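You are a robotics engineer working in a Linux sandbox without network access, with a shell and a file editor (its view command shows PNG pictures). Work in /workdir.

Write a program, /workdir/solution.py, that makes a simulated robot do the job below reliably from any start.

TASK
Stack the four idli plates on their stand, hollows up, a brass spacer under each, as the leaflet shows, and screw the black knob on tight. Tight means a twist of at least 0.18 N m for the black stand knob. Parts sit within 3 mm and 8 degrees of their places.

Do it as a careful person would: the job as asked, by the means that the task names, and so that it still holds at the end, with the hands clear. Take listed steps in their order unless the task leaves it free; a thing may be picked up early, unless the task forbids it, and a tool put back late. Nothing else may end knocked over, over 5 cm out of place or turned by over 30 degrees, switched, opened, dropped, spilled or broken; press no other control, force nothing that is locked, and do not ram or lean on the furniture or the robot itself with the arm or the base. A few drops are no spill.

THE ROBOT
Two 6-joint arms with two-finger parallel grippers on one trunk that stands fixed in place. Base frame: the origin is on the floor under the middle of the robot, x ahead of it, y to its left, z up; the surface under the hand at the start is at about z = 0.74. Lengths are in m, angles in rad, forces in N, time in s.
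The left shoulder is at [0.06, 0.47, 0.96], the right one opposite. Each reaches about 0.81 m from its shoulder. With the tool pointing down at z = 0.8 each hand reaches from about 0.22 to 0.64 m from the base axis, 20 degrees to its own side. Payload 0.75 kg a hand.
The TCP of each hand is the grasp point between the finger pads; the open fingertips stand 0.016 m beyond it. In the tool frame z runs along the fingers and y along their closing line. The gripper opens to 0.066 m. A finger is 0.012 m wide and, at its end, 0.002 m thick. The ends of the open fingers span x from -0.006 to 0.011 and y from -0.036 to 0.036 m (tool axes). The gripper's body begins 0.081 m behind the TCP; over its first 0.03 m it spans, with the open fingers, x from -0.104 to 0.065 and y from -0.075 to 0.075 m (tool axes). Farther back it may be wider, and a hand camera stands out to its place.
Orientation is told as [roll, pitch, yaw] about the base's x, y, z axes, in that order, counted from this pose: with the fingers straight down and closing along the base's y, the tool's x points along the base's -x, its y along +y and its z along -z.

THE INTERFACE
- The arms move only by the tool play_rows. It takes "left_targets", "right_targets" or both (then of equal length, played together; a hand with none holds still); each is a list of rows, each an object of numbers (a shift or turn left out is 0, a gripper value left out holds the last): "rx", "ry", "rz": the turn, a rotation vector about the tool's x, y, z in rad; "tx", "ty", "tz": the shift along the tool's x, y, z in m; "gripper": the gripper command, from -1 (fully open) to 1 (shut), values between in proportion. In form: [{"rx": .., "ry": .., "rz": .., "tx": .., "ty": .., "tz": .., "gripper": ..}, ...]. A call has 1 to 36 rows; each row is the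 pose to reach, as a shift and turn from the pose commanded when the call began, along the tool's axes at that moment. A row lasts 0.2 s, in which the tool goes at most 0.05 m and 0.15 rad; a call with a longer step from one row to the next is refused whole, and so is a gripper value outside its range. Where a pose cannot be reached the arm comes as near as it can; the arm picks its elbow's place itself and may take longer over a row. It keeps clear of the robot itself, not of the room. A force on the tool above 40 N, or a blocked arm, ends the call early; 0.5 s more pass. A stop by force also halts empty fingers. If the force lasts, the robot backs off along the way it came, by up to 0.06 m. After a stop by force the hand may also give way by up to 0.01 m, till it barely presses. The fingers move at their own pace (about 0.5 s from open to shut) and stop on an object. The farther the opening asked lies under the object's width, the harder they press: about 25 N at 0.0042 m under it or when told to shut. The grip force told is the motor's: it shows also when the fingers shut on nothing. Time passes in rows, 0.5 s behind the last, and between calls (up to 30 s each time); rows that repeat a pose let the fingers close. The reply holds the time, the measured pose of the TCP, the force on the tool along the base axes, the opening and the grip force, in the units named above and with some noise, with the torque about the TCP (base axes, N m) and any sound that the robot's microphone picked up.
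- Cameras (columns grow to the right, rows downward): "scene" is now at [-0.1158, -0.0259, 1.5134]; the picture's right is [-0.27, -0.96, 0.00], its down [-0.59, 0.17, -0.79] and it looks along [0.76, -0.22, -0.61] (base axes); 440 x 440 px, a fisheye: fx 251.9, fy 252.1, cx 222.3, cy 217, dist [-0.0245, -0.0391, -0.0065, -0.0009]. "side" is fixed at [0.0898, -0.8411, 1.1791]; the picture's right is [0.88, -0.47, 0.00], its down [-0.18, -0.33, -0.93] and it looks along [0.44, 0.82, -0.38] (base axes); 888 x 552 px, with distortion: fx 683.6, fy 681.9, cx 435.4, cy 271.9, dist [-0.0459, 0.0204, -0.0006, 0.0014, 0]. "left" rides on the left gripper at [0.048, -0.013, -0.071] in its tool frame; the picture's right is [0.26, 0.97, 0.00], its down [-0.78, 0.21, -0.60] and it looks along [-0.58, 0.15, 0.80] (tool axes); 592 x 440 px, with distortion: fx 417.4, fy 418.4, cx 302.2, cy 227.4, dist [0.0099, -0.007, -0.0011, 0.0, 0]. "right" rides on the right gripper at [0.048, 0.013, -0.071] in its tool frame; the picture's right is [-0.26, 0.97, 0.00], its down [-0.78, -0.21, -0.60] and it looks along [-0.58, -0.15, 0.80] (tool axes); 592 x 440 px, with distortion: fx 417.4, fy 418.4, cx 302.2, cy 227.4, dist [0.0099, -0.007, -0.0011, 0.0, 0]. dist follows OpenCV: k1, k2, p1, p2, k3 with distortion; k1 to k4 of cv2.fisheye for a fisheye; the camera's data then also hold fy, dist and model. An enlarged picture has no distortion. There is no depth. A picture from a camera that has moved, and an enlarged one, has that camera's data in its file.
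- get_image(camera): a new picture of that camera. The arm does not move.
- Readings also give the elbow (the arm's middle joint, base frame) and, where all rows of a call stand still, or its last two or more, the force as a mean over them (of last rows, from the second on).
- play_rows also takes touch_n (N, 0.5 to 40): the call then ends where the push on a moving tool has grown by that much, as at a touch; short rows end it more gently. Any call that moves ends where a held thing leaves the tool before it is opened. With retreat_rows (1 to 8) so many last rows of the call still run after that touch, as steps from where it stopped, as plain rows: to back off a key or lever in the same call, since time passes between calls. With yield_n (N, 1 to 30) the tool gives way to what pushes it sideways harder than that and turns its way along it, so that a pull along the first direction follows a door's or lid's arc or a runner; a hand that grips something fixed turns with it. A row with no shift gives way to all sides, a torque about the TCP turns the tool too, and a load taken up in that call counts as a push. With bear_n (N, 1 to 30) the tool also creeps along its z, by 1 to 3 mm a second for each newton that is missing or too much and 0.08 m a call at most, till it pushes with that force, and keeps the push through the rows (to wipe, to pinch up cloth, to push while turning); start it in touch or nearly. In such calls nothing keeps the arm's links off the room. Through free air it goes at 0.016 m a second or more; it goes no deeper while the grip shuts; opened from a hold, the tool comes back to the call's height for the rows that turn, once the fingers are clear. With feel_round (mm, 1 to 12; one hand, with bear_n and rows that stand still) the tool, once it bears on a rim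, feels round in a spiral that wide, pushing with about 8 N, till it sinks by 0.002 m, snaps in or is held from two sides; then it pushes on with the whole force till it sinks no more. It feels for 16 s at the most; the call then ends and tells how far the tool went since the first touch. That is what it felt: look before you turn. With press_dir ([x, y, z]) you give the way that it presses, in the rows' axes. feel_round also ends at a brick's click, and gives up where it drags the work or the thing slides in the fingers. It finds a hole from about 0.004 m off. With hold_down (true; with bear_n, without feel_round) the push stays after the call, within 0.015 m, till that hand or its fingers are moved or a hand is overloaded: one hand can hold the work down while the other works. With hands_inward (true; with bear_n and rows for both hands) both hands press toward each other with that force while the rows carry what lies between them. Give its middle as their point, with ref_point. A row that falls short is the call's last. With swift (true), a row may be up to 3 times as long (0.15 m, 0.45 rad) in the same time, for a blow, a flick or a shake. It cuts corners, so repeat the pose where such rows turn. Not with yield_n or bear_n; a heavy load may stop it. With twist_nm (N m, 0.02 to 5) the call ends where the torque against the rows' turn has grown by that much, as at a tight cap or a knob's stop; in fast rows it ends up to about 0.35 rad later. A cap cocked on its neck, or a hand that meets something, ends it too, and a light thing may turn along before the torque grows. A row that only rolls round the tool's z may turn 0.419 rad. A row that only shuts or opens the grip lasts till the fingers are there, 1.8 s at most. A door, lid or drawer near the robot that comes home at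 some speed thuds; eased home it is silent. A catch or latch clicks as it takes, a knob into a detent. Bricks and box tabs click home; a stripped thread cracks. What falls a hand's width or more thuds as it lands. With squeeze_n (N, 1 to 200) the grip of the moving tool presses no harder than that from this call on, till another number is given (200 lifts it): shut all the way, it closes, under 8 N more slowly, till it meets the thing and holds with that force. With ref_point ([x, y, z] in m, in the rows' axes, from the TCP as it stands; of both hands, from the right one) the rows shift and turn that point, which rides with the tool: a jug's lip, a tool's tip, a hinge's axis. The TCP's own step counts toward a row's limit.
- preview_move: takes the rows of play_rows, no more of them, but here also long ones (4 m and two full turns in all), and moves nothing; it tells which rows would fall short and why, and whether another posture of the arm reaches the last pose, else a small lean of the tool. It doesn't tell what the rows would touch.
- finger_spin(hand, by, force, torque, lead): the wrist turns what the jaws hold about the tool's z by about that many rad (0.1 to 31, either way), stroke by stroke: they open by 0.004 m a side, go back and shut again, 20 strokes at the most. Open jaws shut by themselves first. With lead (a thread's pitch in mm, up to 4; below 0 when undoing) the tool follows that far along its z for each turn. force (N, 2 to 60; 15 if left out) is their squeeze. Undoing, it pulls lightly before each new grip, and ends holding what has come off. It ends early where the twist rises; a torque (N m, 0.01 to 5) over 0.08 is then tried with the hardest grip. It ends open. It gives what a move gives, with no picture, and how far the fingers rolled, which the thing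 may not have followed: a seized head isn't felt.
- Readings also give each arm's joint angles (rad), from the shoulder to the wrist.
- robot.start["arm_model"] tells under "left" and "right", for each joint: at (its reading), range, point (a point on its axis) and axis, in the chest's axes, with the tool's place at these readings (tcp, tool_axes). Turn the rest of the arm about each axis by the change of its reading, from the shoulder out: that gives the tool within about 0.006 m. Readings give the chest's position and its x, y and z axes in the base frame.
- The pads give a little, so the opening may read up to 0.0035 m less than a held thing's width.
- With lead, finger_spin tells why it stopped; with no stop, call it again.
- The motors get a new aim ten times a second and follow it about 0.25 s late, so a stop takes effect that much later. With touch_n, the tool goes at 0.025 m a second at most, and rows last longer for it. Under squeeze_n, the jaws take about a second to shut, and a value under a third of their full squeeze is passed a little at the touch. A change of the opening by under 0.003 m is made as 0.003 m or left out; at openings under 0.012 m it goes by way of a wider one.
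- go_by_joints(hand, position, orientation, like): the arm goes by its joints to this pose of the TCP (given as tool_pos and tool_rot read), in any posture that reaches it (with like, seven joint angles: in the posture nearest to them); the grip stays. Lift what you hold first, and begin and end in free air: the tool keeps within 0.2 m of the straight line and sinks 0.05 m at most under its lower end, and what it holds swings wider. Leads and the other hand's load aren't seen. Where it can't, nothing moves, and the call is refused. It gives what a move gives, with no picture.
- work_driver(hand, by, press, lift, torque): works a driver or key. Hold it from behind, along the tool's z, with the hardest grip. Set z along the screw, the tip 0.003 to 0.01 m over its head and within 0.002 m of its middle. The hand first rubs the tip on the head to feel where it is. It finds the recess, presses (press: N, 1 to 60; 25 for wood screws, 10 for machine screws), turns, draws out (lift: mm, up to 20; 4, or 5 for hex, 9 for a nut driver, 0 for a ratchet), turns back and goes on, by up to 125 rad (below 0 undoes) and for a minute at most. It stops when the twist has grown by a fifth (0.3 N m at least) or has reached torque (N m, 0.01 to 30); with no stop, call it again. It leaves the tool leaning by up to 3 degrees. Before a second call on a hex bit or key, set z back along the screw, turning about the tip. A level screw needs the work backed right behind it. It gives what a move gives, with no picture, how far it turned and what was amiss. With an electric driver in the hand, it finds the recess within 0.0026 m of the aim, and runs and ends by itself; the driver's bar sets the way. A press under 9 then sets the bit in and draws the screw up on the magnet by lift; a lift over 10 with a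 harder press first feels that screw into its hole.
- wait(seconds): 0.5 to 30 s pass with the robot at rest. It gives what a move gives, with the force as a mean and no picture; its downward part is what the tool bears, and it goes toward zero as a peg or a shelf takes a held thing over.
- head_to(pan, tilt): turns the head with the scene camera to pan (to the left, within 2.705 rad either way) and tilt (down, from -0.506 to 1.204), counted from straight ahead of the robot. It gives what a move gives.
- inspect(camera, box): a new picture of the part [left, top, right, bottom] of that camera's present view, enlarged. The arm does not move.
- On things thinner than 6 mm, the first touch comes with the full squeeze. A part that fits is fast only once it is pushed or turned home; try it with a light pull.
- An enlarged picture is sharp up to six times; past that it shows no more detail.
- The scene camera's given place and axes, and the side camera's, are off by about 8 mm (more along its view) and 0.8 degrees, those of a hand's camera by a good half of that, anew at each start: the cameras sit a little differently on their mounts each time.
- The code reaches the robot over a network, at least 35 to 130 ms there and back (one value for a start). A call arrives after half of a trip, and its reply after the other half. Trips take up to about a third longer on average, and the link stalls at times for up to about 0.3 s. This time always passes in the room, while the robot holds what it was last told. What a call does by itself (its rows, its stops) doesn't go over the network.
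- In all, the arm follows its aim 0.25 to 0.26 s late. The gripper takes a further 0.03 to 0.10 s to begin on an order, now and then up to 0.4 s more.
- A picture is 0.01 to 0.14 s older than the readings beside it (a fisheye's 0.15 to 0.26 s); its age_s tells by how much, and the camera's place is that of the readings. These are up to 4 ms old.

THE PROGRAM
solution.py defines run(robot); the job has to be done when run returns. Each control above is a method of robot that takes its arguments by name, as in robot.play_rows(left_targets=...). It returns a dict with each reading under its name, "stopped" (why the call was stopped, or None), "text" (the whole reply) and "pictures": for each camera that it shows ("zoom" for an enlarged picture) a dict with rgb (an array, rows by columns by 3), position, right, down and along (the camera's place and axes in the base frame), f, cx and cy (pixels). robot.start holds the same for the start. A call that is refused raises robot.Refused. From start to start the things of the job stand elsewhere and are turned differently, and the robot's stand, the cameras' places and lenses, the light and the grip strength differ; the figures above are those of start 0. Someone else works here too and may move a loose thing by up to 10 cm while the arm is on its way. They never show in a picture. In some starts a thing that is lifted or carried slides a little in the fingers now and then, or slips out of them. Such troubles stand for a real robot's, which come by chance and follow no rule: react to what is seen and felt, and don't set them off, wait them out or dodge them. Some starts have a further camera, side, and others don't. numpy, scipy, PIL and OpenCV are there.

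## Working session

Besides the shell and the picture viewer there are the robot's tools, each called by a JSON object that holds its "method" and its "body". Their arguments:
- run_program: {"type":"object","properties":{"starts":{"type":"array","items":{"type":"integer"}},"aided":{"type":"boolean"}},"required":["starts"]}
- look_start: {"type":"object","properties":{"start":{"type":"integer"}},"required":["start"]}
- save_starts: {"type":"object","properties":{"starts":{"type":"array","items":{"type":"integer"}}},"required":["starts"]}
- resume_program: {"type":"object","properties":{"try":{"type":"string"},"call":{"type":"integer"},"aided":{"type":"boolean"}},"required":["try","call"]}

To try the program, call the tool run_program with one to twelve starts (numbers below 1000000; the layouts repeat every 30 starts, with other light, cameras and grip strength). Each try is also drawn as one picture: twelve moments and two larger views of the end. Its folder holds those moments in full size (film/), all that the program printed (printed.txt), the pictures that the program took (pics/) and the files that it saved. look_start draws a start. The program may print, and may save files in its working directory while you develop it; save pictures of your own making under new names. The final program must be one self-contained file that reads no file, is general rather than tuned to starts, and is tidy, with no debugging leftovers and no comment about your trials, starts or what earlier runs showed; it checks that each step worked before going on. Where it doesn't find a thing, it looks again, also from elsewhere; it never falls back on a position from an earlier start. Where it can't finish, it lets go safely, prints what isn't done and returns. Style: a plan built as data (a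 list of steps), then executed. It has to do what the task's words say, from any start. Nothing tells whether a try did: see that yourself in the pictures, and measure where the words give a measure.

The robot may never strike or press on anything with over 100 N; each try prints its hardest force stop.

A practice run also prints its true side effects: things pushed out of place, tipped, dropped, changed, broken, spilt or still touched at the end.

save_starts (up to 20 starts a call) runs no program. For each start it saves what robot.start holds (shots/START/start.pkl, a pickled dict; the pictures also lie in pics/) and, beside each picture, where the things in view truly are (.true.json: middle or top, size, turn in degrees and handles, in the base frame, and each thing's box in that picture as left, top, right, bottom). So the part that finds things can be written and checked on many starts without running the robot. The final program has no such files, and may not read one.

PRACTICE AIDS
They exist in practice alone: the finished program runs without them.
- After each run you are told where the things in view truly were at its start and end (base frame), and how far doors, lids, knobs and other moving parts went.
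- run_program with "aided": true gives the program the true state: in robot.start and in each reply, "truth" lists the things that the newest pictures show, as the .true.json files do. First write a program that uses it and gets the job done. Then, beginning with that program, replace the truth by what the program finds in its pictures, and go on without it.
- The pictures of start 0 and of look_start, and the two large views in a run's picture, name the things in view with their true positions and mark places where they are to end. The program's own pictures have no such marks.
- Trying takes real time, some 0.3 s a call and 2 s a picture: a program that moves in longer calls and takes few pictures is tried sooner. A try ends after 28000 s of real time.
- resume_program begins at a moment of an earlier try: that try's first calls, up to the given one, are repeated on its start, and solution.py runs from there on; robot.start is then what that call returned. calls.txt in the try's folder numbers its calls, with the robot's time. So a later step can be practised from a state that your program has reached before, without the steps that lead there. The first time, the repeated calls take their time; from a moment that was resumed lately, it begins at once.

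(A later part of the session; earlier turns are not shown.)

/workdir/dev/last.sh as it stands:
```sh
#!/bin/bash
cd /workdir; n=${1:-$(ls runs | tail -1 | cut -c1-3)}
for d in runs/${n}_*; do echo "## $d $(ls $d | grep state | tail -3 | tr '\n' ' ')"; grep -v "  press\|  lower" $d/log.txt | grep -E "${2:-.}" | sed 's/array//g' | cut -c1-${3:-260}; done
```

```bash
cd /workdir; dev/last.sh 043 "TROU|VERD|twists|Trace" 200 | grep -v "^$"; grep -B6 -A3 "TROUBLE" runs/043_start38/log.txt | cut -c1-200 | head -90
```

```text
## runs/043_start30 state_0470_17.pkl state_0564_18.pkl state_0566_19.pkl 
470 VERDICT [0.782, 0.82, 0.858, 0.896] stagger [0, 2, -2] [(0.83, 44.0), (0.927, 76.0)] top -171
557 twists [0.   0.   0.   0.19 0.21 0.24 0.24 0.22 0.26 0.35 0.35 0.38 0.45] -0.6 28.7
566 VERDICT [0.782, 0.82, 0.858, 0.896] stagger [0, 2, -3] [(0.83, -24.0), (0.922, -144.0)] top 119
## runs/043_start31 state_0472_17.pkl state_0563_18.pkl state_0565_19.pkl 
472 VERDICT [0.782, 0.82, 0.858, 0.896] stagger [0, 0, 0] [(0.83, 161.0), (0.927, -153.0)] top -40
556 twists [0.   0.   0.   0.13 0.18 0.22 0.25 0.29 0.29 0.3  0.31 0.37 0.4  0.45] -0.2 32.9
565 VERDICT [0.782, 0.82, 0.858, 0.896] stagger [0, 0, 0] [(0.83, -78.0), (0.922, -179.0)] top 81
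## runs/043_start32 state_0530_17.pkl state_0613_18.pkl state_0615_19.pkl 
418 TROUBLE put plate 4 on the rod stopped in row 5 (left hand): the held thing left the tool; the commanded pose is now the measured one 22
530 VERDICT [0.782, 0.82, 0.858, 0.896] stagger [1, -1, 0] [(0.83, 171.0), (0.927, 169.0)] top -34
606 twists [0.   0.   0.   0.23 0.21 0.27 0.31 0.31 0.37 0.41 0.44] -0.3 32.6
615 VERDICT [0.782, 0.82, 0.858, 0.896] stagger [0, -1, -1] [(0.83, -48.0), (0.922, 173.0)] top 105
## runs/043_start33 state_0410_17.pkl state_0493_18.pkl state_0495_19.pkl 
410 VERDICT [0.782, 0.82, 0.858, 0.896] stagger [-1, 1, 0] [(0.83, 126.0), (0.927, 89.0)] top 70
486 twists [0.   0.   0.   0.14 0.18 0.22 0.29 0.23 0.28 0.36 0.32 0.4  0.42] -0.3 32.9
495 VERDICT [0.782, 0.82, 0.858, 0.896] stagger [0, 0, -1] [(0.83, -88.0), (0.922, 91.0)] top -147
## runs/043_start34 state_0507_17.pkl state_0588_18.pkl state_0590_19.pkl 
507 VERDICT [0.782, 0.82, 0.858, 0.896] stagger [1, -4, 3] [(0.83, 127.0), (0.927, 169.0)] top -29
581 twists [0.   0.   0.   0.22 0.27 0.26 0.31 0.3  0.37 0.42] -0.2 26.3
590 VERDICT [0.782, 0.82, 0.858, 0.896] stagger [1, -4, 2] [(0.83, 18.0), (0.922, -75.0)] top -139
## runs/043_start35 state_0429_17.pkl state_0523_18.pkl state_0525_19.pkl 
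429 VERDICT [0.782, 0.82, 0.858, 0.896] stagger [1, -1, 0] [(0.83, 162.0), (0.927, 163.0)] top -44
516 twists [0.   0.   0.   0.16 0.18 0.26 0.28 0.28 0.31 0.39 0.38 0.4 ] -0.3 32.5
525 VERDICT [0.782, 0.82, 0.858, 0.896] stagger [0, -1, 0] [(0.83, 110.0), (0.922, -30.0)] top -97
## runs/043_start36 state_0523_17.pkl state_0628_18.pkl state_0630_19.pkl 
58 TROUBLE bring the stand within reach the rod's tip is not where it should be 13
421 TROUBLE put plate 4 on the rod the plate has slid in the fingers 16
422 TROUBLE put plate 4 on the rod stopped in row 1 (left hand): the held thing left the tool; the commanded pose is now the measured one 25
523 VERDICT [0.782, 0.82, 0.858, 0.896] stagger [0, 0, -1] [(0.83, 5.0), (0.928, -151.0)] top -65
621 twists [0.   0.   0.   0.21 0.22 0.22 0.25 0.21 0.28 0.34 0.36 0.41 0.44] -0.3 23
630 VERDICT [0.782, 0.82, 0.858, 0.896] stagger [0, -1, -2] [(0.83, -177.0), (0.922, -167.0)] top 109
## runs/043_start37 state_0474_17.pkl state_0550_18.pkl state_0552_19.pkl 
331 TROUBLE put spacer 4 on the rod the spacer is not before the fingers 17
474 VERDICT [0.782, 0.82, 0.858, 0.896] stagger [0, 0, 0] [(0.83, 171.0), (0.927, 170.0)] top -34
543 twists [0.   0.   0.   0.18 0.22 0.26 0.29 0.32 0.38 0.4 ] 0 32.9
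552 VERDICT [0.782, 0.82, 0.858, 0.896] stagger [0, 0, -1] [(0.83, 75.0), (0.922, -67.0)] top -133
## runs/043_start38 state_0629_17.pkl state_0706_18.pkl state_0708_19.pkl 
80 TROUBLE put spacer 1 on the rod the fingers did not close on the spacer 18
118 TROUBLE put spacer 1 on the rod stopped in row 5 (right hand): the held thing left the tool; the commanded pose is now the measured one 22
339 TROUBLE put spacer 3 on the rod stopped in row 5 (left hand): the held thing left the tool; the commanded pose is now the measured one 22
410 TROUBLE put plate 3 on the rod stopped in row 5 (left hand): the held thing left the tool; the commanded pose is now the measured one 22
442 TROUBLE put plate 3 on the rod stopped in row 5 (left hand): the held thing left the tool; the commanded pose is now the measured one 22
629 VERDICT [0.782, 0.82, 0.858, 0.896] stagger [-1, 0, 1] [(0.83, 146.0), (0.927, 164.0)] top -43
699 twists [0.   0.   0.   0.26 0.26 0.31 0.31 0.33 0.33 0.37 0.44] -0.5 25.1
708 VERDICT [0.782, 0.82, 0.858, 0.896] stagger [-1, 0, 0] [(0.83, 103.0), (0.922, -20.0)] top -87
## runs/043_start42 state_0493_17.pkl state_0585_18.pkl state_0587_19.pkl 
493 VERDICT [0.782, 0.82, 0.858, 0.896] stagger [0, -2, 2] [(0.83, 91.0), (0.927, 61.0)] top -31
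578 twists [0.   0.   0.   0.17 0.2  0.23 0.2  0.29 0.3  0.33 0.33 0.39 0.36 0.4  0.49] -0.4 32.7
587 VERDICT [0.782, 0.82, 0.858, 0.896] stagger [0, -2, 1] [(0.83, -12.0), (0.922, 170.0)] top -136
73 rod [377.3 -45.1] [-0.3 -1.5  1.6] 0.78667474
75 look spacer [-0.1  0.6  0.3] [ 0.   -0.07] 0.9891
75 grip 3.436 24.99 -50
77 close [ 0.8 -0.  -0. ] 0.9783 0.07
79 settle [-0.8 -0.3 -0.4]
80 width 0
80 TROUBLE put spacer 1 on the rod the fingers did not close on the spacer 18
100 survey [378.4 -43.9 740. ] [('spacer', array([290. , 206.5]), 0.96), ('spacer', array([349.9, 203.6]), 0.96), ('spacer', array([ 358.8, -222.7]), 0.97), ('spacer', array([ 312.6, -249.7]), 0.98), 
100 place [378.4 -43.9 740. ] [372.5 -48.7 740. ] 0.07152 0.002296 0.6055 0.5247
102 foot [-0.1  1.8  0.1] 0.566
--
108 look spacer [0.2 0.8 0.1] [-0.02 -0.08] 0.9783
108 grip 3.436 25.08 50
110 close [-0.3 -0.  -0.1] 0.9783 0.29
116 settle [ 0.1 -0.8  0.2]
117 width 0.0168
118 STOPPED stopped in row 5 (right hand): the held thing left the tool; the commanded pose is now the measured one
118 TROUBLE put spacer 1 on the rod stopped in row 5 (right hand): the held thing left the tool; the commanded pose is now the measured one 22
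138 survey [378.4 -43.9 740. ] [('spacer', array([290. , 206.5]), 0.96), ('spacer', array([349.9, 203.6]), 0.95), ('spacer', array([ 358.8, -222.7]), 0.97), ('spacer', array([ 313.9, -249.3]), 0.98), 
138 place [378.4 -43.9 740. ] [372.5 -48.7 740. ] 0.0714 0.002293 0.6055 0.5247
140 foot [0.2 2.5 0.1] 0.5943
--
327 look spacer [ 0.5  0.5 -0.7] [-0.04 -0.01] 0.9783
327 grip 3.436 24.98 -50
329 close [0.1 1.  0.2] 0.9891 0.17
337 settle [-0.1 -0.6 -0.2]
338 width 0.0168
339 STOPPED stopped in row 5 (left hand): the held thing left the tool; the commanded pose is now the measured one
339 TROUBLE put spacer 3 on the rod stopped in row 5 (left hand): the held thing left the tool; the commanded pose is now the measured one 22
355 survey [377.3 -44.9 740. ] [('spacer', array([292.1, 205. ]), 0.93), ('spacer', array([349.9, 203.6]), 0.95), ('plate', array([526.5, 238.1]), 12), ('plate', array([335.5, 341.3]), 12), ('knob', a
355 place [377.3 -44.9 740. ] [372.5 -48.7 740. ] 0.05682 0.001845 0.6055 0.5247
357 top plate [-0.7  0.1 -0.8] [-0.18 -0.15] -0.3 12
--
402 look plate [ 0.5  0.7 -0.6] [ 0.12 -0.03] 11
402 grip 3.81 24.98 90
404 close [ 0.1 -0.5 -0.1] 1 0.09
408 settle [0.  0.7 0.5]
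409 width 0.0182
410 STOPPED stopped in row 5 (left hand): the held thing left the tool; the commanded pose is now the measured one
410 TROUBLE put plate 3 on the rod stopped in row 5 (left hand): the held thing left the tool; the commanded pose is now the measured one 22
425 survey [377.8 -45.8 740. ] [('spacer', array([349.9, 203.6]), 0.96), ('plate', array([526.5, 238.1]), 12), ('plate', array([334.2, 341.7]), 12), ('knob', array([ 479.8, -415.7]), 0.97)]
425 place [377.8 -45.8 740. ] [376.3 -51.2 740. ] 0.05272 0.001699 0.6096 0.525
427 top plate [-0.7  0.7 -0.8] [-0.25 -0.22] -0.44 12
--
434 look plate [ 0.6  0.7 -0.1] [ 0.01 -0.05] 11
434 grip 3.822 25.04 90
436 close [-0.3 -0.3 -0.9] 1 0.06
440 settle [-0.7 -0.2 -0.1]
441 width 0.0182
442 STOPPED stopped in row 5 (left hand): the held thing left the tool; the commanded pose is now the measured one
442 TROUBLE put plate 3 on the rod stopped in row 5 (left hand): the held thing left the tool; the commanded pose is now the measured one 22
457 survey [377.8 -45.8 740. ] [('spacer', array([349.9, 203.6]), 0.97), ('plate', array([332.9, 339. ]), 12), ('plate', array([526.4, 238.1]), 12), ('knob', array([ 479.8, -415.7]), 0.97)]
457 place [377.8 -45.8 740. ] [376.3 -51.2 740. ] 0.05264 0.001696 0.6096 0.525
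459 top plate [-0.7  0.6 -1.2] [-0.21 -0.2 ] -0.25 12
```

{"method": "run_program", "body": {"starts": [39,40,41,43,44,45,46,47,48,49,65,72], "aided": true}}

```text
start 39: the program ran to its end; ended at 590 s after 523 calls; force stops 0; side effects: none; picture: runs/044_start39/film.png
truly, at the start (base frame, m): idli stand foot middle [0.401, 0.101, 0.83], turned 48.0 degrees; brass spacer middle [0.292, 0.284, 0.751], turned -92.0 degrees; idli plate middle [0.335, 0.42, 0.755], turned -92.0 degrees; brass spacer middle [0.295, -0.175, 0.751], turned -90.0 degrees; idli plate middle [0.334, -0.312, 0.755], turned -65.0 degrees; brass spacer middle [0.352, 0.283, 0.751], turned -92.0 degrees; idli plate middle [0.523, 0.393, 0.755], turned 99.0 degrees; brass spacer middle [0.355, -0.175, 0.751], turned -90.0 degrees; idli plate middle [0.508, -0.24, 0.755], turned -15.0 degrees; black stand knob middle [0.475, -0.368, 0.758], turned -90.0 degrees; green drying tray middle [0.42, 0.375, 0.746], turned -92.0 degrees; orange drying tray middle [0.42, -0.27, 0.746], turned -90.0 degrees
truly, at the end (base frame, m): idli stand foot middle [0.332, -0.012, 0.83], turned 37.0 degrees; brass spacer middle [0.333, -0.011, 0.839], turned -75.0 degrees; idli plate middle [0.333, -0.012, 0.858], turned -117.0 degrees; brass spacer middle [0.332, -0.011, 0.763], turned -43.0 degrees; idli plate middle [0.332, -0.012, 0.782], turned 3.0 degrees; brass spacer middle [0.332, -0.012, 0.877], turned -81.0 degrees; idli plate middle [0.332, -0.012, 0.896], turned 63.0 degrees; brass spacer middle [0.333, -0.012, 0.801], turned -48.0 degrees; idli plate middle [0.333, -0.011, 0.82], turned 63.0 degrees; black stand knob middle [0.332, -0.012, 0.922], turned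 11.0 degrees; green drying tray middle [0.42, 0.375, 0.746], turned -92.0 degrees; orange drying tray middle [0.42, -0.27, 0.746], turned -90.0 degrees; yellow napkin middle [0.611, -0.56, 0.746], its own corners [[0.536, -0.558, 0.741], [0.434, -0.654, 0.742], [0.621, -0.498, 0.742], [0.805, -0.493, 0.749]], 54% lying open
The knob is tight: the wrist read 0.38 N m.
Done.

start 40: the program ran to its end; ended at 606 s after 555 calls; force stops 0; side effects: none; picture: runs/044_start40/film.png
truly, at the start (base frame, m): idli stand foot middle [0.475, -0.063, 0.83], turned 115.0 degrees; brass spacer middle [0.307, 0.161, 0.751], turned -91.0 degrees; idli plate middle [0.349, 0.298, 0.755], turned -91.0 degrees; brass spacer middle [0.292, -0.234, 0.751], turned -88.0 degrees; idli plate middle [0.337, -0.37, 0.755], turned -63.0 degrees; brass spacer middle [0.367, 0.16, 0.751], turned -91.0 degrees; idli plate middle [0.534, 0.316, 0.755], turned -100.0 degrees; brass spacer middle [0.352, -0.232, 0.751], turned -88.0 degrees; idli plate middle [0.508, -0.29, 0.755], turned -13.0 degrees; black stand knob middle [0.48, -0.419, 0.758], turned -88.0 degrees; orange drying tray middle [0.421, -0.324, 0.746], turned -88.0 degrees; green drying tray middle [0.434, 0.254, 0.746], turned -91.0 degrees; idli stand leaflet middle [0.732, -0.026, 0.873], turned -89.0 degrees
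truly, at the end (base frame, m): idli stand foot middle [0.37, -0.053, 0.83], turned 10.0 degrees; brass spacer middle [0.37, -0.053, 0.839], turned -154.0 degrees; idli plate middle [0.37, -0.053, 0.858], turned 20.0 degrees; brass spacer middle [0.369, -0.053, 0.763], turned -158.0 degrees; idli plate middle [0.37, -0.053, 0.782], turned -97.0 degrees; brass spacer middle [0.37, -0.053, 0.877], turned 159.0 degrees; idli plate middle [0.369, -0.053, 0.896], turned 82.0 degrees; brass spacer middle [0.369, -0.053, 0.801], turned -141.0 degrees; idli plate middle [0.369, -0.053, 0.82], turned -37.0 degrees; black stand knob middle [0.37, -0.053, 0.922], turned -87.0 degrees; orange drying tray middle [0.421, -0.324, 0.746], turned -88.0 degrees; green drying tray middle [0.434, 0.254, 0.746], turned -91.0 degrees; yellow napkin middle [0.611, -0.61, 0.746], its own corners [[0.536, -0.608, 0.741], [0.434, -0.704, 0.742], [0.621, -0.548, 0.742], [0.805, -0.543, 0.749]], 54% lying open
The knob is tight: the wrist read 0.40 N m.
Done.

start 41: the program ran to its end; ended at 701 s after 610 calls; force stops 0; side effects: none; picture: runs/044_start41/film.png
truly, at the start (base frame, m): idli stand foot middle [0.521, 0.006, 0.83], turned -111.0 degrees; brass spacer middle [0.33, 0.234, 0.751], turned -89.0 degrees; idli plate middle [0.368, 0.372, 0.755], turned -89.0 degrees; brass spacer middle [0.352, -0.184, 0.751], turned -94.0 degrees; idli plate middle [0.381, -0.323, 0.755], turned -69.0 degrees; brass spacer middle [0.39, 0.235, 0.751], turned -89.0 degrees; idli plate middle [0.542, 0.302, 0.755], turned -39.0 degrees; brass spacer middle [0.412, -0.188, 0.751], turned -94.0 degrees; idli plate middle [0.56, -0.265, 0.755], turned -19.0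 degrees; black stand knob middle [0.517, -0.39, 0.758], turned -94.0 degrees; orange drying tray middle [0.47, -0.288, 0.746], turned -94.0 degrees; green drying tray middle [0.454, 0.331, 0.746], turned -89.0 degrees
truly, at the end (base frame, m): idli stand foot middle [0.354, -0.049, 0.83], turned -32.0 degrees; brass spacer middle [0.354, -0.049, 0.839], turned 17.0 degrees; idli plate middle [0.355, -0.049, 0.858], turned -156.0 degrees; brass spacer middle [0.354, -0.049, 0.763], turned 17.0 degrees; idli plate middle [0.354, -0.049, 0.782], turned 85.0 degrees; brass spacer middle [0.354, -0.049, 0.877], turned -8.0 degrees; idli plate middle [0.354, -0.049, 0.896], turned 23.0 degrees; brass spacer middle [0.354, -0.05, 0.801], turned 36.0 degrees; idli plate middle [0.354, -0.049, 0.82], turned 145.0 degrees; black stand knob middle [0.354, -0.049, 0.922], turned 93.0 degrees; green drying tray middle [0.454, 0.331, 0.746], turned -89.0 degrees; orange drying tray middle [0.47, -0.288, 0.746], turned -94.0 degrees
The knob is tight: the wrist read 0.39 N m.
Done.

start 43: the program ran to its end; ended at 667 s after 625 calls; force stops 0; side effects: none; picture: runs/044_start43/film.png
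truly, at the start (base frame, m): idli stand foot middle [0.393, -0.025, 0.83], turned -77.0 degrees; brass spacer middle [0.284, 0.205, 0.751], turned -98.0 degrees; idli plate middle [0.343, 0.335, 0.755], turned -98.0 degrees; brass spacer middle [0.295, -0.225, 0.751], turned -90.0 degrees; idli plate middle [0.334, -0.362, 0.755], turned -65.0 degrees; brass spacer middle [0.344, 0.196, 0.751], turned -98.0 degrees; idli plate middle [0.505, 0.239, 0.755], turned -48.0 degrees; brass spacer middle [0.355, -0.225, 0.751], turned -90.0 degrees; idli plate middle [0.508, -0.29, 0.755], turned -15.0 degrees; black stand knob middle [0.489, -0.493, 0.754], turned -85.0 degrees; orange drying tray middle [0.42, -0.32, 0.746], turned -90.0 degrees; green drying tray middle [0.422, 0.281, 0.746], turned -98.0 degrees; idli stand leaflet middle [0.73, -0.02, 0.873], turned -90.0 degrees
truly, at the end (base frame, m): idli stand foot middle [0.387, -0.038, 0.83], turned 147.0 degrees; brass spacer middle [0.386, -0.037, 0.839], turned 168.0 degrees; idli plate middle [0.386, -0.038, 0.858], turned 122.0 degrees; brass spacer middle [0.387, -0.038, 0.763], turned -167.0 degrees; idli plate middle [0.387, -0.038, 0.782], turned -117.0 degrees; brass spacer middle [0.386, -0.038, 0.877], turned 148.0 degrees; idli plate middle [0.386, -0.038, 0.896], turned -178.0 degrees; brass spacer middle [0.387, -0.038, 0.801], turned -165.0 degrees; idli plate middle [0.387, -0.038, 0.82], turned -177.0 degrees; black stand knob middle [0.387, -0.038, 0.922], turned -99.0 degrees; orange drying tray middle [0.42, -0.32, 0.746], turned -90.0 degrees; green drying tray middle [0.422, 0.281, 0.746], turned -98.0 degrees; yellow napkin middle [0.611, -0.61, 0.746], its own corners [[0.536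, -0.608, 0.741], [0.434, -0.704, 0.742], [0.621, -0.548, 0.742], [0.805, -0.543, 0.749]], 54% lying open
Trouble in the step "put spacer 2 on the rod": the spacer does not stand where it seemed to
The knob is tight: the wrist read 0.40 N m.
Done.

start 44: the program ran to its end; ended at 645 s after 591 calls; force stops 0; side effects: none; picture: runs/044_start44/film.png
truly, at the start (base frame, m): idli stand foot middle [0.419, -0.1, 0.83], turned -77.0 degrees; brass spacer middle [0.326, 0.17, 0.751], turned -92.0 degrees; idli plate middle [0.369, 0.306, 0.755], turned -92.0 degrees; brass spacer middle [0.342, -0.276, 0.751], turned -92.0 degrees; idli plate middle [0.376, -0.414, 0.755], turned -67.0 degrees; brass spacer middle [0.386, 0.169, 0.751], turned -92.0 degrees; idli plate middle [0.541, 0.229, 0.755], turned -42.0 degrees; brass spacer middle [0.402, -0.278, 0.751], turned -92.0 degrees; idli plate middle [0.553, -0.349, 0.755], turned -17.0 degrees; black stand knob middle [0.515, -0.476, 0.758], turned -92.0 degrees; orange drying tray middle [0.463, -0.376, 0.746], turned -92.0 degrees; green drying tray middle [0.454, 0.262, 0.746], turned -92.0 degrees
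truly, at the end (base frame, m): idli stand foot middle [0.339, -0.07, 0.83], turned -74.0 degrees; brass spacer middle [0.339, -0.07, 0.839], turned -81.0 degrees; idli plate middle [0.339, -0.07, 0.858], turned -105.0 degrees; brass spacer middle [0.339, -0.07, 0.763], turned -108.0 degrees; idli plate middle [0.338, -0.07, 0.782], turned 16.0 degrees; brass spacer middle [0.339, -0.07, 0.877], turned -72.0 degrees; idli plate middle [0.339, -0.07, 0.896], turned -45.0 degrees; brass spacer middle [0.338, -0.07, 0.801], turned -27.0 degrees; idli plate middle [0.339, -0.07, 0.82], turned 78.0 degrees; black stand knob middle [0.339, -0.07, 0.922], turned 35.0 degrees; orange drying tray middle [0.463, -0.376, 0.746], turned -92.0 degrees; green drying tray middle [0.454, 0.262, 0.746], turned -92.0 degrees
Trouble in the step "bring the stand within reach": the rod's tip is not where it should be
The knob is tight: the wrist read 0.41 N m.
Done.

start 45: the program ran to its end; ended at 646 s after 580 calls; force stops 0; side effects: none; picture: runs/044_start45/film.png
truly, at the start (base frame, m): idli stand foot middle [0.447, 0.126, 0.83], turned 61.0 degrees; brass spacer middle [0.279, 0.312, 0.751], turned -93.0 degrees; idli plate middle [0.327, 0.447, 0.755], turned -93.0 degrees; brass spacer middle [0.287, -0.127, 0.751], turned -86.0 degrees; idli plate middle [0.335, -0.261, 0.755], turned -61.0 degrees; brass spacer middle [0.339, 0.309, 0.751], turned -93.0 degrees; idli plate middle [0.496, 0.364, 0.755], turned -43.0 degrees; brass spacer middle [0.321, -0.109, 0.751], turned 39.0 degrees; idli plate middle [0.504, -0.178, 0.755], turned -11.0 degrees; black stand knob middle [0.479, -0.308, 0.758], turned -86.0 degrees; green drying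 tray middle [0.41, 0.4, 0.746], turned -93.0 degrees; orange drying tray middle [0.418, -0.214, 0.746], turned -86.0 degrees; idli stand leaflet middle [0.727, 0.099, 0.873], turned -89.0 degrees
truly, at the end (base frame, m): idli stand foot middle [0.315, 0.012, 0.83], turned -122.0 degrees; brass spacer middle [0.316, 0.011, 0.839], turned 119.0 degrees; idli plate middle [0.315, 0.011, 0.858], turned 70.0 degrees; brass spacer middle [0.315, 0.012, 0.763], turned 148.0 degrees; idli plate middle [0.315, 0.012, 0.782], turned -167.0 degrees; brass spacer middle [0.315, 0.011, 0.877], turned 101.0 degrees; idli plate middle [0.315, 0.011, 0.896], turned 132.0 degrees; brass spacer middle [0.316, 0.012, 0.801], turned -175.0 degrees; idli plate middle [0.316, 0.012, 0.82], turned -107.0 degrees; black stand knob middle [0.315, 0.012, 0.922], turned -162.0 degrees; green drying tray middle [0.41, 0.4, 0.746], turned -93.0 degrees; orange drying tray middle [0.418, -0.214, 0.746], turned -86.0 degrees; yellow napkin middle [0.611, -0.509, 0.746], its own corners [[0.537, -0.508, 0.741], [0.434, -0.604, 0.742], [0.621, -0.447, 0.742], [0.805, -0.443, 0.749]], 54% lying open
The knob is tight: the wrist read 0.39 N m.
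Done.

start 46: the program ran to its end; ended at 702 s after 649 calls; force stops 0; side effects: none; picture: runs/044_start46/film.png
truly, at the start (base frame, m): idli stand foot middle [0.489, 0.042, 0.83], turned -9.0 degrees; brass spacer middle [0.281, 0.218, 0.751], turned -93.0 degrees; idli plate middle [0.327, 0.353, 0.755], turned -93.0 degrees; brass spacer middle [0.295, -0.225, 0.751], turned -90.0 degrees; idli plate middle [0.334, -0.362, 0.755], turned -65.0 degrees; brass spacer middle [0.341, 0.215, 0.751], turned -93.0 degrees; idli plate middle [0.497, 0.272, 0.755], turned -43.0 degrees; brass spacer middle [0.355, -0.225, 0.751], turned -90.0 degrees; idli plate middle [0.508, -0.29, 0.755], turned -15.0 degrees; black stand knob middle [0.475, -0.418, 0.758], turned -90.0 degrees; green drying tray middle [0.411, 0.306, 0.746], turned -93.0 degrees; orange drying tray middle [0.42, -0.32, 0.746], turned -90.0 degrees; idli stand leaflet middle [0.729, -0.036, 0.873], turned -91.0 degrees
truly, at the end (base frame, m): idli stand foot middle [0.367, -0.053, 0.83], turned -36.0 degrees; brass spacer middle [0.367, -0.054, 0.839], turned -82.0 degrees; idli plate middle [0.367, -0.053, 0.858], turned 108.0 degrees; brass spacer middle [0.367, -0.054, 0.763], turned -61.0 degrees; idli plate middle [0.367, -0.054, 0.782], turned -12.0 degrees; brass spacer middle [0.367, -0.053, 0.877], turned -108.0 degrees; idli plate middle [0.367, -0.054, 0.896], turned -72.0 degrees; brass spacer middle [0.367, -0.053, 0.801], turned -54.0 degrees; idli plate middle [0.366, -0.053, 0.82], turned -72.0 degrees; black stand knob middle [0.367, -0.053, 0.922], turned -5.0 degrees; orange drying tray middle [0.42, -0.32, 0.746], turned -90.0 degrees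; green drying tray middle [0.411, 0.306, 0.746], turned -93.0 degrees; yellow napkin middle [0.611, -0.61, 0.746], its own corners [[0.536, -0.608, 0.741], [0.434, -0.704, 0.742], [0.621, -0.548, 0.742], [0.805, -0.543, 0.749]], 54% lying open
Trouble in the step "put spacer 4 on the rod": the rod does not come through the spacer
The knob is tight: the wrist read 0.40 N m.
Done.

start 47: the program ran to its end; ended at 613 s after 555 calls; force stops 0; side effects: none; picture: runs/044_start47/film.png
truly, at the start (base frame, m): idli stand foot middle [0.462, 0.01, 0.83], turned 36.0 degrees; brass spacer middle [0.33, 0.191, 0.751], turned -90.0 degrees; idli plate middle [0.369, 0.328, 0.755], turned -90.0 degrees; brass spacer middle [0.345, -0.175, 0.751], turned -90.0 degrees; idli plate middle [0.384, -0.312, 0.755], turned -65.0 degrees; brass spacer middle [0.39, 0.191, 0.751], turned -90.0 degrees; idli plate middle [0.543, 0.256, 0.755], turned -40.0 degrees; brass spacer middle [0.405, -0.175, 0.751], turned -90.0 degrees; idli plate middle [0.558, -0.24, 0.755], turned -15.0 degrees; black stand knob middle [0.525, -0.368, 0.758], turned -90.0 degrees; green drying tray middle [0.455, 0.286, 0.746], turned -90.0 degrees; orange drying tray middle [0.47, -0.27, 0.746], turned -90.0 degrees
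truly, at the end (base frame, m): idli stand foot middle [0.348, -0.044, 0.83], turned -23.0 degrees; brass spacer middle [0.349, -0.044, 0.839], turned -124.0 degrees; idli plate middle [0.348, -0.044, 0.858], turned 67.0 degrees; brass spacer middle [0.348, -0.044, 0.763], turned -99.0 degrees; idli plate middle [0.348, -0.045, 0.782], turned -54.0 degrees; brass spacer middle [0.349, -0.045, 0.877], turned -145.0 degrees; idli plate middle [0.348, -0.045, 0.896], turned -115.0 degrees; brass spacer middle [0.348, -0.044, 0.801], turned -104.0 degrees; idli plate middle [0.348, -0.044, 0.82], turned 6.0 degrees; black stand knob middle [0.348, -0.044, 0.922], turned -37.0 degrees; green drying tray middle [0.454, 0.286, 0.746], turned -90.0 degrees; orange drying tray middle [0.47, -0.27, 0.746], turned -90.0 degrees
The knob is tight: the wrist read 0.39 N m.
Done.

start 48: the program ran to its end; ended at 681 s after 602 calls; force stops 0; side effects: none; picture: runs/044_start48/film.png
truly, at the start (base frame, m): idli stand foot middle [0.534, 0.015, 0.83], turned -57.0 degrees; brass spacer middle [0.33, 0.244, 0.751], turned -89.0 degrees; idli plate middle [0.367, 0.381, 0.755], turned -89.0 degrees; brass spacer middle [0.344, -0.164, 0.751], turned 31.0 degrees; idli plate middle [0.384, -0.312, 0.755], turned -65.0 degrees; brass spacer middle [0.39, 0.245, 0.751], turned -89.0 degrees; idli plate middle [0.542, 0.312, 0.755], turned -39.0 degrees; brass spacer middle [0.389, -0.178, 0.751], turned -15.0 degrees; idli plate middle [0.558, -0.24, 0.755], turned -15.0 degrees; black stand knob middle [0.529, -0.429, 0.754], turned 11.0 degrees; orange drying tray middle [0.47, -0.27, 0.746], turned -90.0 degrees; green drying tray middle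 [0.454, 0.341, 0.746], turned -89.0 degrees
truly, at the end (base frame, m): idli stand foot middle [0.347, -0.04, 0.83], turned -16.0 degrees; brass spacer middle [0.347, -0.04, 0.839], turned -25.0 degrees; idli plate middle [0.347, -0.04, 0.858], turned 158.0 degrees; brass spacer middle [0.348, -0.041, 0.763], turned 110.0 degrees; idli plate middle [0.347, -0.04, 0.782], turned 39.0 degrees; brass spacer middle [0.347, -0.04, 0.877], turned -51.0 degrees; idli plate middle [0.348, -0.04, 0.896], turned -23.0 degrees; brass spacer middle [0.347, -0.04, 0.801], turned 67.0 degrees; idli plate middle [0.347, -0.04, 0.82], turned 98.0 degrees; black stand knob middle [0.347, -0.04, 0.922], turned 159.0 degrees; green drying tray middle [0.454, 0.341, 0.746], turned -89.0 degrees; orange drying tray middle [0.47, -0.27, 0.746], turned -90.0 degrees
Trouble in the step "put spacer 2 on the rod": the spacer is not before the fingers
The knob is tight: the wrist read 0.39 N m.
Done.

start 49: the program ran to its end; ended at 649 s after 528 calls; force stops 0; side effects: none; picture: runs/044_start49/film.png
truly, at the start (base frame, m): idli stand foot middle [0.549, 0.011, 0.83], turned 74.0 degrees; brass spacer middle [0.331, 0.21, 0.751], turned -91.0 degrees; idli plate middle [0.372, 0.346, 0.755], turned -91.0 degrees; brass spacer middle [0.338, -0.158, 0.751], turned -88.0 degrees; idli plate middle [0.383, -0.293, 0.755], turned -63.0 degrees; brass spacer middle [0.391, 0.209, 0.751], turned -91.0 degrees; idli plate middle [0.545, 0.272, 0.755], turned -41.0 degrees; brass spacer middle [0.383, -0.159, 0.751], turned 48.0 degrees; idli plate middle [0.554, -0.214, 0.755], turned -13.0 degrees; black stand knob middle [0.526, -0.343, 0.758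], turned -88.0 degrees; green drying tray middle [0.457, 0.303, 0.746], turned -91.0 degrees; orange drying tray middle [0.467, -0.248, 0.746], turned -88.0 degrees
truly, at the end (base frame, m): idli stand foot middle [0.331, -0.03, 0.83], turned 24.0 degrees; brass spacer middle [0.33, -0.03, 0.839], turned -111.0 degrees; idli plate middle [0.33, -0.03, 0.858], turned 72.0 degrees; brass spacer middle [0.33, -0.03, 0.763], turned -91.0 degrees; idli plate middle [0.33, -0.03, 0.782], turned -47.0 degrees; brass spacer middle [0.33, -0.03, 0.877], turned -117.0 degrees; idli plate middle [0.331, -0.03, 0.896], turned -108.0 degrees; brass spacer middle [0.33, -0.03, 0.801], turned 49.0 degrees; idli plate middle [0.33, -0.031, 0.82], turned 12.0 degrees; black stand knob middle [0.331, -0.03, 0.922], turned -33.0 degrees; green drying tray middle [0.457, 0.303, 0.746], turned -91.0 degrees; orange drying tray middle [0.467, -0.248, 0.746], turned -88.0 degrees
The knob is tight: the wrist read 0.40 N m.
Done.

start 65: the program ran to its end; ended at 657 s after 554 calls; force stops 0; side effects: none; picture: runs/044_start65/film.png
truly, at the start (base frame, m): idli stand foot middle [0.498, -0.015, 0.83], turned 161.0 degrees; brass spacer middle [0.295, 0.178, 0.751], turned -88.0 degrees; idli plate middle [0.328, 0.316, 0.755], turned -88.0 degrees; brass spacer middle [0.285, -0.228, 0.751], turned -91.0 degrees; idli plate middle [0.322, -0.366, 0.755], turned -66.0 degrees; brass spacer middle [0.355, 0.18, 0.751], turned -88.0 degrees; idli plate middle [0.577, 0.31, 0.756], turned 20.0 degrees; brass spacer middle [0.345, -0.229, 0.751], turned -91.0 degrees; idli plate middle [0.497, -0.296, 0.755], turned -16.0 degrees; black stand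 knob middle [0.463, -0.423, 0.758], turned -91.0 degrees; orange drying tray middle [0.409, -0.325, 0.746], turned -91.0 degrees; green drying tray middle [0.416, 0.278, 0.746], turned -88.0 degrees; idli stand leaflet middle [0.731, -0.027, 0.873], turned -93.0 degrees
truly, at the end (base frame, m): idli stand foot middle [0.373, -0.052, 0.83], turned 64.0 degrees; brass spacer middle [0.372, -0.052, 0.839], turned 179.0 degrees; idli plate middle [0.373, -0.052, 0.858], turned 36.0 degrees; brass spacer middle [0.373, -0.053, 0.763], turned -132.0 degrees; idli plate middle [0.373, -0.052, 0.782], turned -84.0 degrees; brass spacer middle [0.373, -0.053, 0.877], turned -163.0 degrees; idli plate middle [0.372, -0.052, 0.896], turned -145.0 degrees; brass spacer middle [0.372, -0.052, 0.801], turned -138.0 degrees; idli plate middle [0.373, -0.052, 0.82], turned -144.0 degrees; black stand knob middle [0.373, -0.052, 0.922], turned -92.0 degrees; orange drying tray middle [0.409, -0.325, 0.746], turned -91.0 degrees; green drying tray middle [0.415, 0.278, 0.746], turned -88.0 degrees; yellow napkin middle [0.611, -0.61, 0.746], its own corners [[0.536, -0.608, 0.741], [0.434, -0.704, 0.742], [0.621, -0.548, 0.742], [0.805, -0.543, 0.749]], 54% lying open
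Trouble in the step "put spacer 3 on the rod": the spacer is not before the fingers
The knob is tight: the wrist read 0.38 N m.
Done.

start 72: the program ran to its end; ended at 650 s after 577 calls; force stops 0; side effects: none; picture: runs/044_start72/film.png
truly, at the start (base frame, m): idli stand foot middle [0.438, -0.038, 0.83], turned 90.0 degrees; brass spacer middle [0.297, 0.106, 0.751], turned -87.0 degrees; idli plate middle [0.329, 0.244, 0.755], turned -87.0 degrees; brass spacer middle [0.291, -0.274, 0.751], turned -92.0 degrees; idli plate middle [0.324, -0.413, 0.755], turned -67.0 degrees; brass spacer middle [0.357, 0.108, 0.751], turned -87.0 degrees; idli plate middle [0.506, 0.18, 0.755], turned -37.0 degrees; brass spacer middle [0.351, -0.277, 0.751], turned -92.0 degrees; idli plate middle [0.501, -0.348, 0.755], turned -17.0 degrees; black stand knob middle [0.469, -0.495, 0.758], turned 157.0 degrees; green drying tray middle [0.417, 0.206, 0.746], turned -87.0 degrees; orange drying tray middle [0.412, -0.375, 0.746], turned -92.0 degrees; idli stand leaflet middle [0.733, -0.066, 0.873], turned -91.0 degrees
truly, at the end (base frame, m): idli stand foot middle [0.368, -0.049, 0.83], turned -118.0 degrees; brass spacer middle [0.368, -0.049, 0.839], turned 112.0 degrees; idli plate middle [0.368, -0.049, 0.858], turned -63.0 degrees; brass spacer middle [0.368, -0.049, 0.763], turned 121.0 degrees; idli plate middle [0.368, -0.049, 0.782], turned 179.0 degrees; brass spacer middle [0.368, -0.049, 0.877], turned 95.0 degrees; idli plate middle [0.368, -0.049, 0.896], turned 117.0 degrees; brass spacer middle [0.368, -0.049, 0.801], turned 131.0 degrees; idli plate middle [0.368, -0.049, 0.82], turned 118.0 degrees; black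 stand knob middle [0.368, -0.049, 0.922], turned 71.0 degrees; orange drying tray middle [0.412, -0.375, 0.746], turned -92.0 degrees; green drying tray middle [0.417, 0.206, 0.746], turned -87.0 degrees; yellow napkin middle [0.611, -0.66, 0.746], its own corners [[0.536, -0.658, 0.741], [0.434, -0.754, 0.742], [0.621, -0.598, 0.742], [0.805, -0.593, 0.749]], 54% lying open
The knob is tight: the wrist read 0.39 N m.
Done.
```

```bash
cd /workdir; dev/last.sh 044 "VERD" 120 | awk 'NR%3==0' ; grep -B18 -A6 "TROUBLE" runs/044_start46/log.txt | cut -c1-200; for s in 044_start44 043_start36 044_start43 044_start48 044_start65 043_start37; do echo $s; grep -B4 -A1 "TROUBLE" runs/$s/log.txt | head -6| cut -c1-330; done
```

```text
523 VERDICT [0.782, 0.82, 0.858, 0.896] stagger [0, 0, 0] [(0.83, 37.0), (0.922, 11.0)] top 63
555 VERDICT [0.782, 0.82, 0.858, 0.896] stagger [0, -3, 2] [(0.83, 10.0), (0.922, -87.0)] top 82
610 VERDICT [0.782, 0.82, 0.858, 0.896] stagger [0, -1, -1] [(0.83, -32.0), (0.922, 93.0)] top 23
625 VERDICT [0.782, 0.82, 0.858, 0.896] stagger [0, -1, 0] [(0.83, 147.0), (0.922, -99.0)] top -178
591 VERDICT [0.782, 0.82, 0.858, 0.896] stagger [2, -3, 0] [(0.83, -74.0), (0.922, 35.0)] top -45
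580 VERDICT [0.782, 0.82, 0.858, 0.896] stagger [0, -3, 2] [(0.83, -122.0), (0.922, -162.0)] top 132
649 VERDICT [0.782, 0.82, 0.858, 0.896] stagger [0, 0, 0] [(0.83, -36.0), (0.922, -5.0)] top -72
555 VERDICT [0.782, 0.82, 0.858, 0.896] stagger [0, 1, -2] [(0.83, -23.0), (0.922, -37.0)] top -115
602 VERDICT [0.782, 0.82, 0.858, 0.896] stagger [-1, 0, -1] [(0.83, -16.0), (0.922, 159.0)] top -23
528 VERDICT [0.782, 0.82, 0.858, 0.896] stagger [-1, 0, 0] [(0.83, 24.0), (0.922, -33.0)] top -108
554 VERDICT [0.782, 0.82, 0.858, 0.896] stagger [0, 0, -1] [(0.83, 64.0), (0.922, -92.0)] top -145
577 VERDICT [0.782, 0.82, 0.858, 0.896] stagger [-1, -1, 0] [(0.83, -118.0), (0.922, 71.0)] top 117
362 width 0.0165
364 held [-0.1 -0.  -0.4] [ 0.27 -0.08 -0.  ] 1 0.0165
366 still 0.563 0.563 [-2. -6.]
367 held [ 0. -0. -0.] [-0.01 -0.01  0.  ] 0.9861 0.0165
380 hover [ 1.1 -0.1  1.6]
380   press [ 1.1 -0.1 -2.4] [7.8, -12.3, -1.0]
381   press [ 0.  -0.8  0.1] [7.0, -10.6, 0.5]
382   press [-0.9 -0.7  1.7] [4.8, -8.2, 1.5]
383   press [0.  0.3 3. ] [1.6, -3.2, 1.5]
384   press [0.  0.2 3. ] [1.9, -3.0, 1.5]
385   press [-0.4  0.5  3.2] [1.8, -2.8, 2.9]
386   press [-0.5 -0.2  4.1] [2.4, -2.4, 4.4]
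387   press [-0.6 -0.2  4.2] [1.6, -1.8, 5.6]
388   press [-0.8  0.5  4.2] [-1.1, 1.0, 5.3]
389   press [-1.1  1.   4.3] [-0.4, -0.7, 8.3]
390   press [-0.8  0.6  4.6] [-0.2, 1.0, 6.5]
391   lower [ -1.9   4.3 -22.5] [0.7, -0.2, 19.5]
392 through 0.50757915
392 TROUBLE put spacer 4 on the rod the rod does not come through the spacer 13
410 survey [371.7 -49.1 740. ] [('spacer', array([343.2, 214.9]), 0.96), ('plate', array([500.3, 270.9]), 12), ('knob', array([ 475.8, -418.7]), 0.84)]
410 place [371.7 -49.1 740. ] [371.7 -49.1 740. ] 0 0 0.6055 0.5237
412 top plate [0.6 1.5 0.8] [ 0.2  -0.27] -0.95 12
413 top spacer [ 0.9 -1.  -1.5] 0.09783
415 top plate [0.6 1.3 1.3] [ 0.26 -0.25] -0.94 12
416 top spacer [ 2.3  1.5 -2.6] 0.1087
044_start44
52 ===== bring the stand within reach 26
52 place [ 425.6 -100.3  740. ] [376.3 -51.2 740. ] 0.3375 0.02088 0.6098 0.5246
54 foot [0.1 0.6 0.3] 0.8962
58 rod [435.6 -96.1] [9.9 3.6 8.7] 0.33385113
58 TROUBLE bring the stand within reach the rod's tip is not where it should be 13
76 survey [ 384.5 -153.5  740. ] [('spacer', array([331., 170.]), 0.95), ('spacer', array([391. , 168.4]), 0.92), ('spacer', array([ 349.1, -276.1]), 0.98), ('spacer', array([ 409.4, -278.2]), 0.98), ('plate', array([373.8, 305.6]), 12), ('plate', array([546.1, 229.2]), 12), ('plate', array([ 560.5, -349.4]), 12), ('plate', arra
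043_start36
52 ===== bring the stand within reach 25.8
52 place [525.   27.6 740. ] [431.3 -57.5 740. ] 1.72 0.5841 0.645 0.555
54 foot [0.7 0.6 0.3] 0.9151
58 rod [537.8  36.8] [12.1  8.6  0. ] 0.36785018
58 TROUBLE bring the stand within reach the rod's tip is not where it should be 13
76 survey [476.9 105.5 740. ] [('spacer', array([436.2, 243.9]), 0.93), ('spacer', array([496., 245.]), 0.95), ('spacer', array([ 450.2, -174.5]), 0.97), ('spacer', array([ 498.9, -165.3]), 0.96), ('plate', array([ 481. , -311.7]), 12), ('plate', array([ 648.5, -225.8]), 12), ('plate', array([472.8, 381.8]), 12), ('plate', array
044_start43
173 ===== put spacer 2 on the rod 159.5
177 rod [379.4 -40.8] [-0.1  1.5 -1.8] 1.0175025
179 look spacer [0. 0. 0.] [0. 0.] 0
181 look spacer [-9.3 21.3 -3.7] [0.   0.01] 0.1087
181 TROUBLE put spacer 2 on the rod the spacer does not stand where it seemed to 12
200 survey [379.4 -41.9 740. ] [('spacer', array([285.9, 204.2]), 0.96), ('spacer', array([345. , 195.4]), 0.96), ('spacer', array([ 418.2, -235.5]), 0.93), ('plate', array([505.2, 238.3]), 12), ('plate', array([343.7, 334.6]), 12), ('plate', array([ 508.8, -290.2]), 12), ('knob', array([ 486.5, -490.2]), 0.88)]
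044_start48
167 rod [355.9 -37.9] [-0.7  0.3 -1.3] 0.64325047
169 look spacer [ 0.8  0.5 -0.5] [-0.03 -0.  ] 0.9565
169 grip 3.349 25.03 -40
171 close [ 6.2 -4.1  1.1] 0.05435 0.04
171 TROUBLE put spacer 2 on the rod the spacer is not before the fingers 17
192 survey [355.6 -38.9 740. ] [('spacer', array([332.2, 243.1]), 0.93), ('spacer', array([392.6, 244.7]), 0.95), ('spacer', array([ 318.9, -184.8]), 0.96), ('plate', array([369.2, 381.1]), 12), ('plate', array([ 561.6, -239.5]), 12), ('plate', array([544.9, 312.4]), 12), ('knob', array([ 528.9, -426.2]), 0.98)]
044_start65
243 rod [378.9 -47.9] [ 0.  -0.5 -0.8] 1.0224077
245 look spacer [ 0.8 -1.2 -1.1] [-0.06 -0.  ] 1
245 grip 3.436 24.98 -50
247 close [ 0.1  2.7 -1.5] 0.1087 0.01
247 TROUBLE put spacer 3 on the rod the spacer is not before the fingers 17
263 survey [378.5 -46.4 740. ] [('spacer', array([355.9, 182.3]), 0.96), ('spacer', array([347.4, 216.7]), 0.97), ('plate', array([577.1, 312.7]), 12), ('plate', array([328.4, 317.8]), 12), ('knob', array([ 467.9, -421.8]), 0.94)]
043_start37
327 rod [381.7 -48.9] [ 0.4  0.9 -0.9] 0.8467879
329 look spacer [-0.1 -1.4 -0.4] [ 0.01 -0.  ] 0.9783
329 grip 3.349 24.99 -40
331 close [-4.3 -6.8 -0.3] 0.07609 0.01
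331 TROUBLE put spacer 4 on the rod the spacer is not before the fingers 17
345 survey [381.4 -46.9 740. ] [('spacer', array([414.1, 230.6]), 0.95), ('plate', array([534.6, 219. ]), 12), ('knob', array([ 524. , -450.8]), 1.0)]
```

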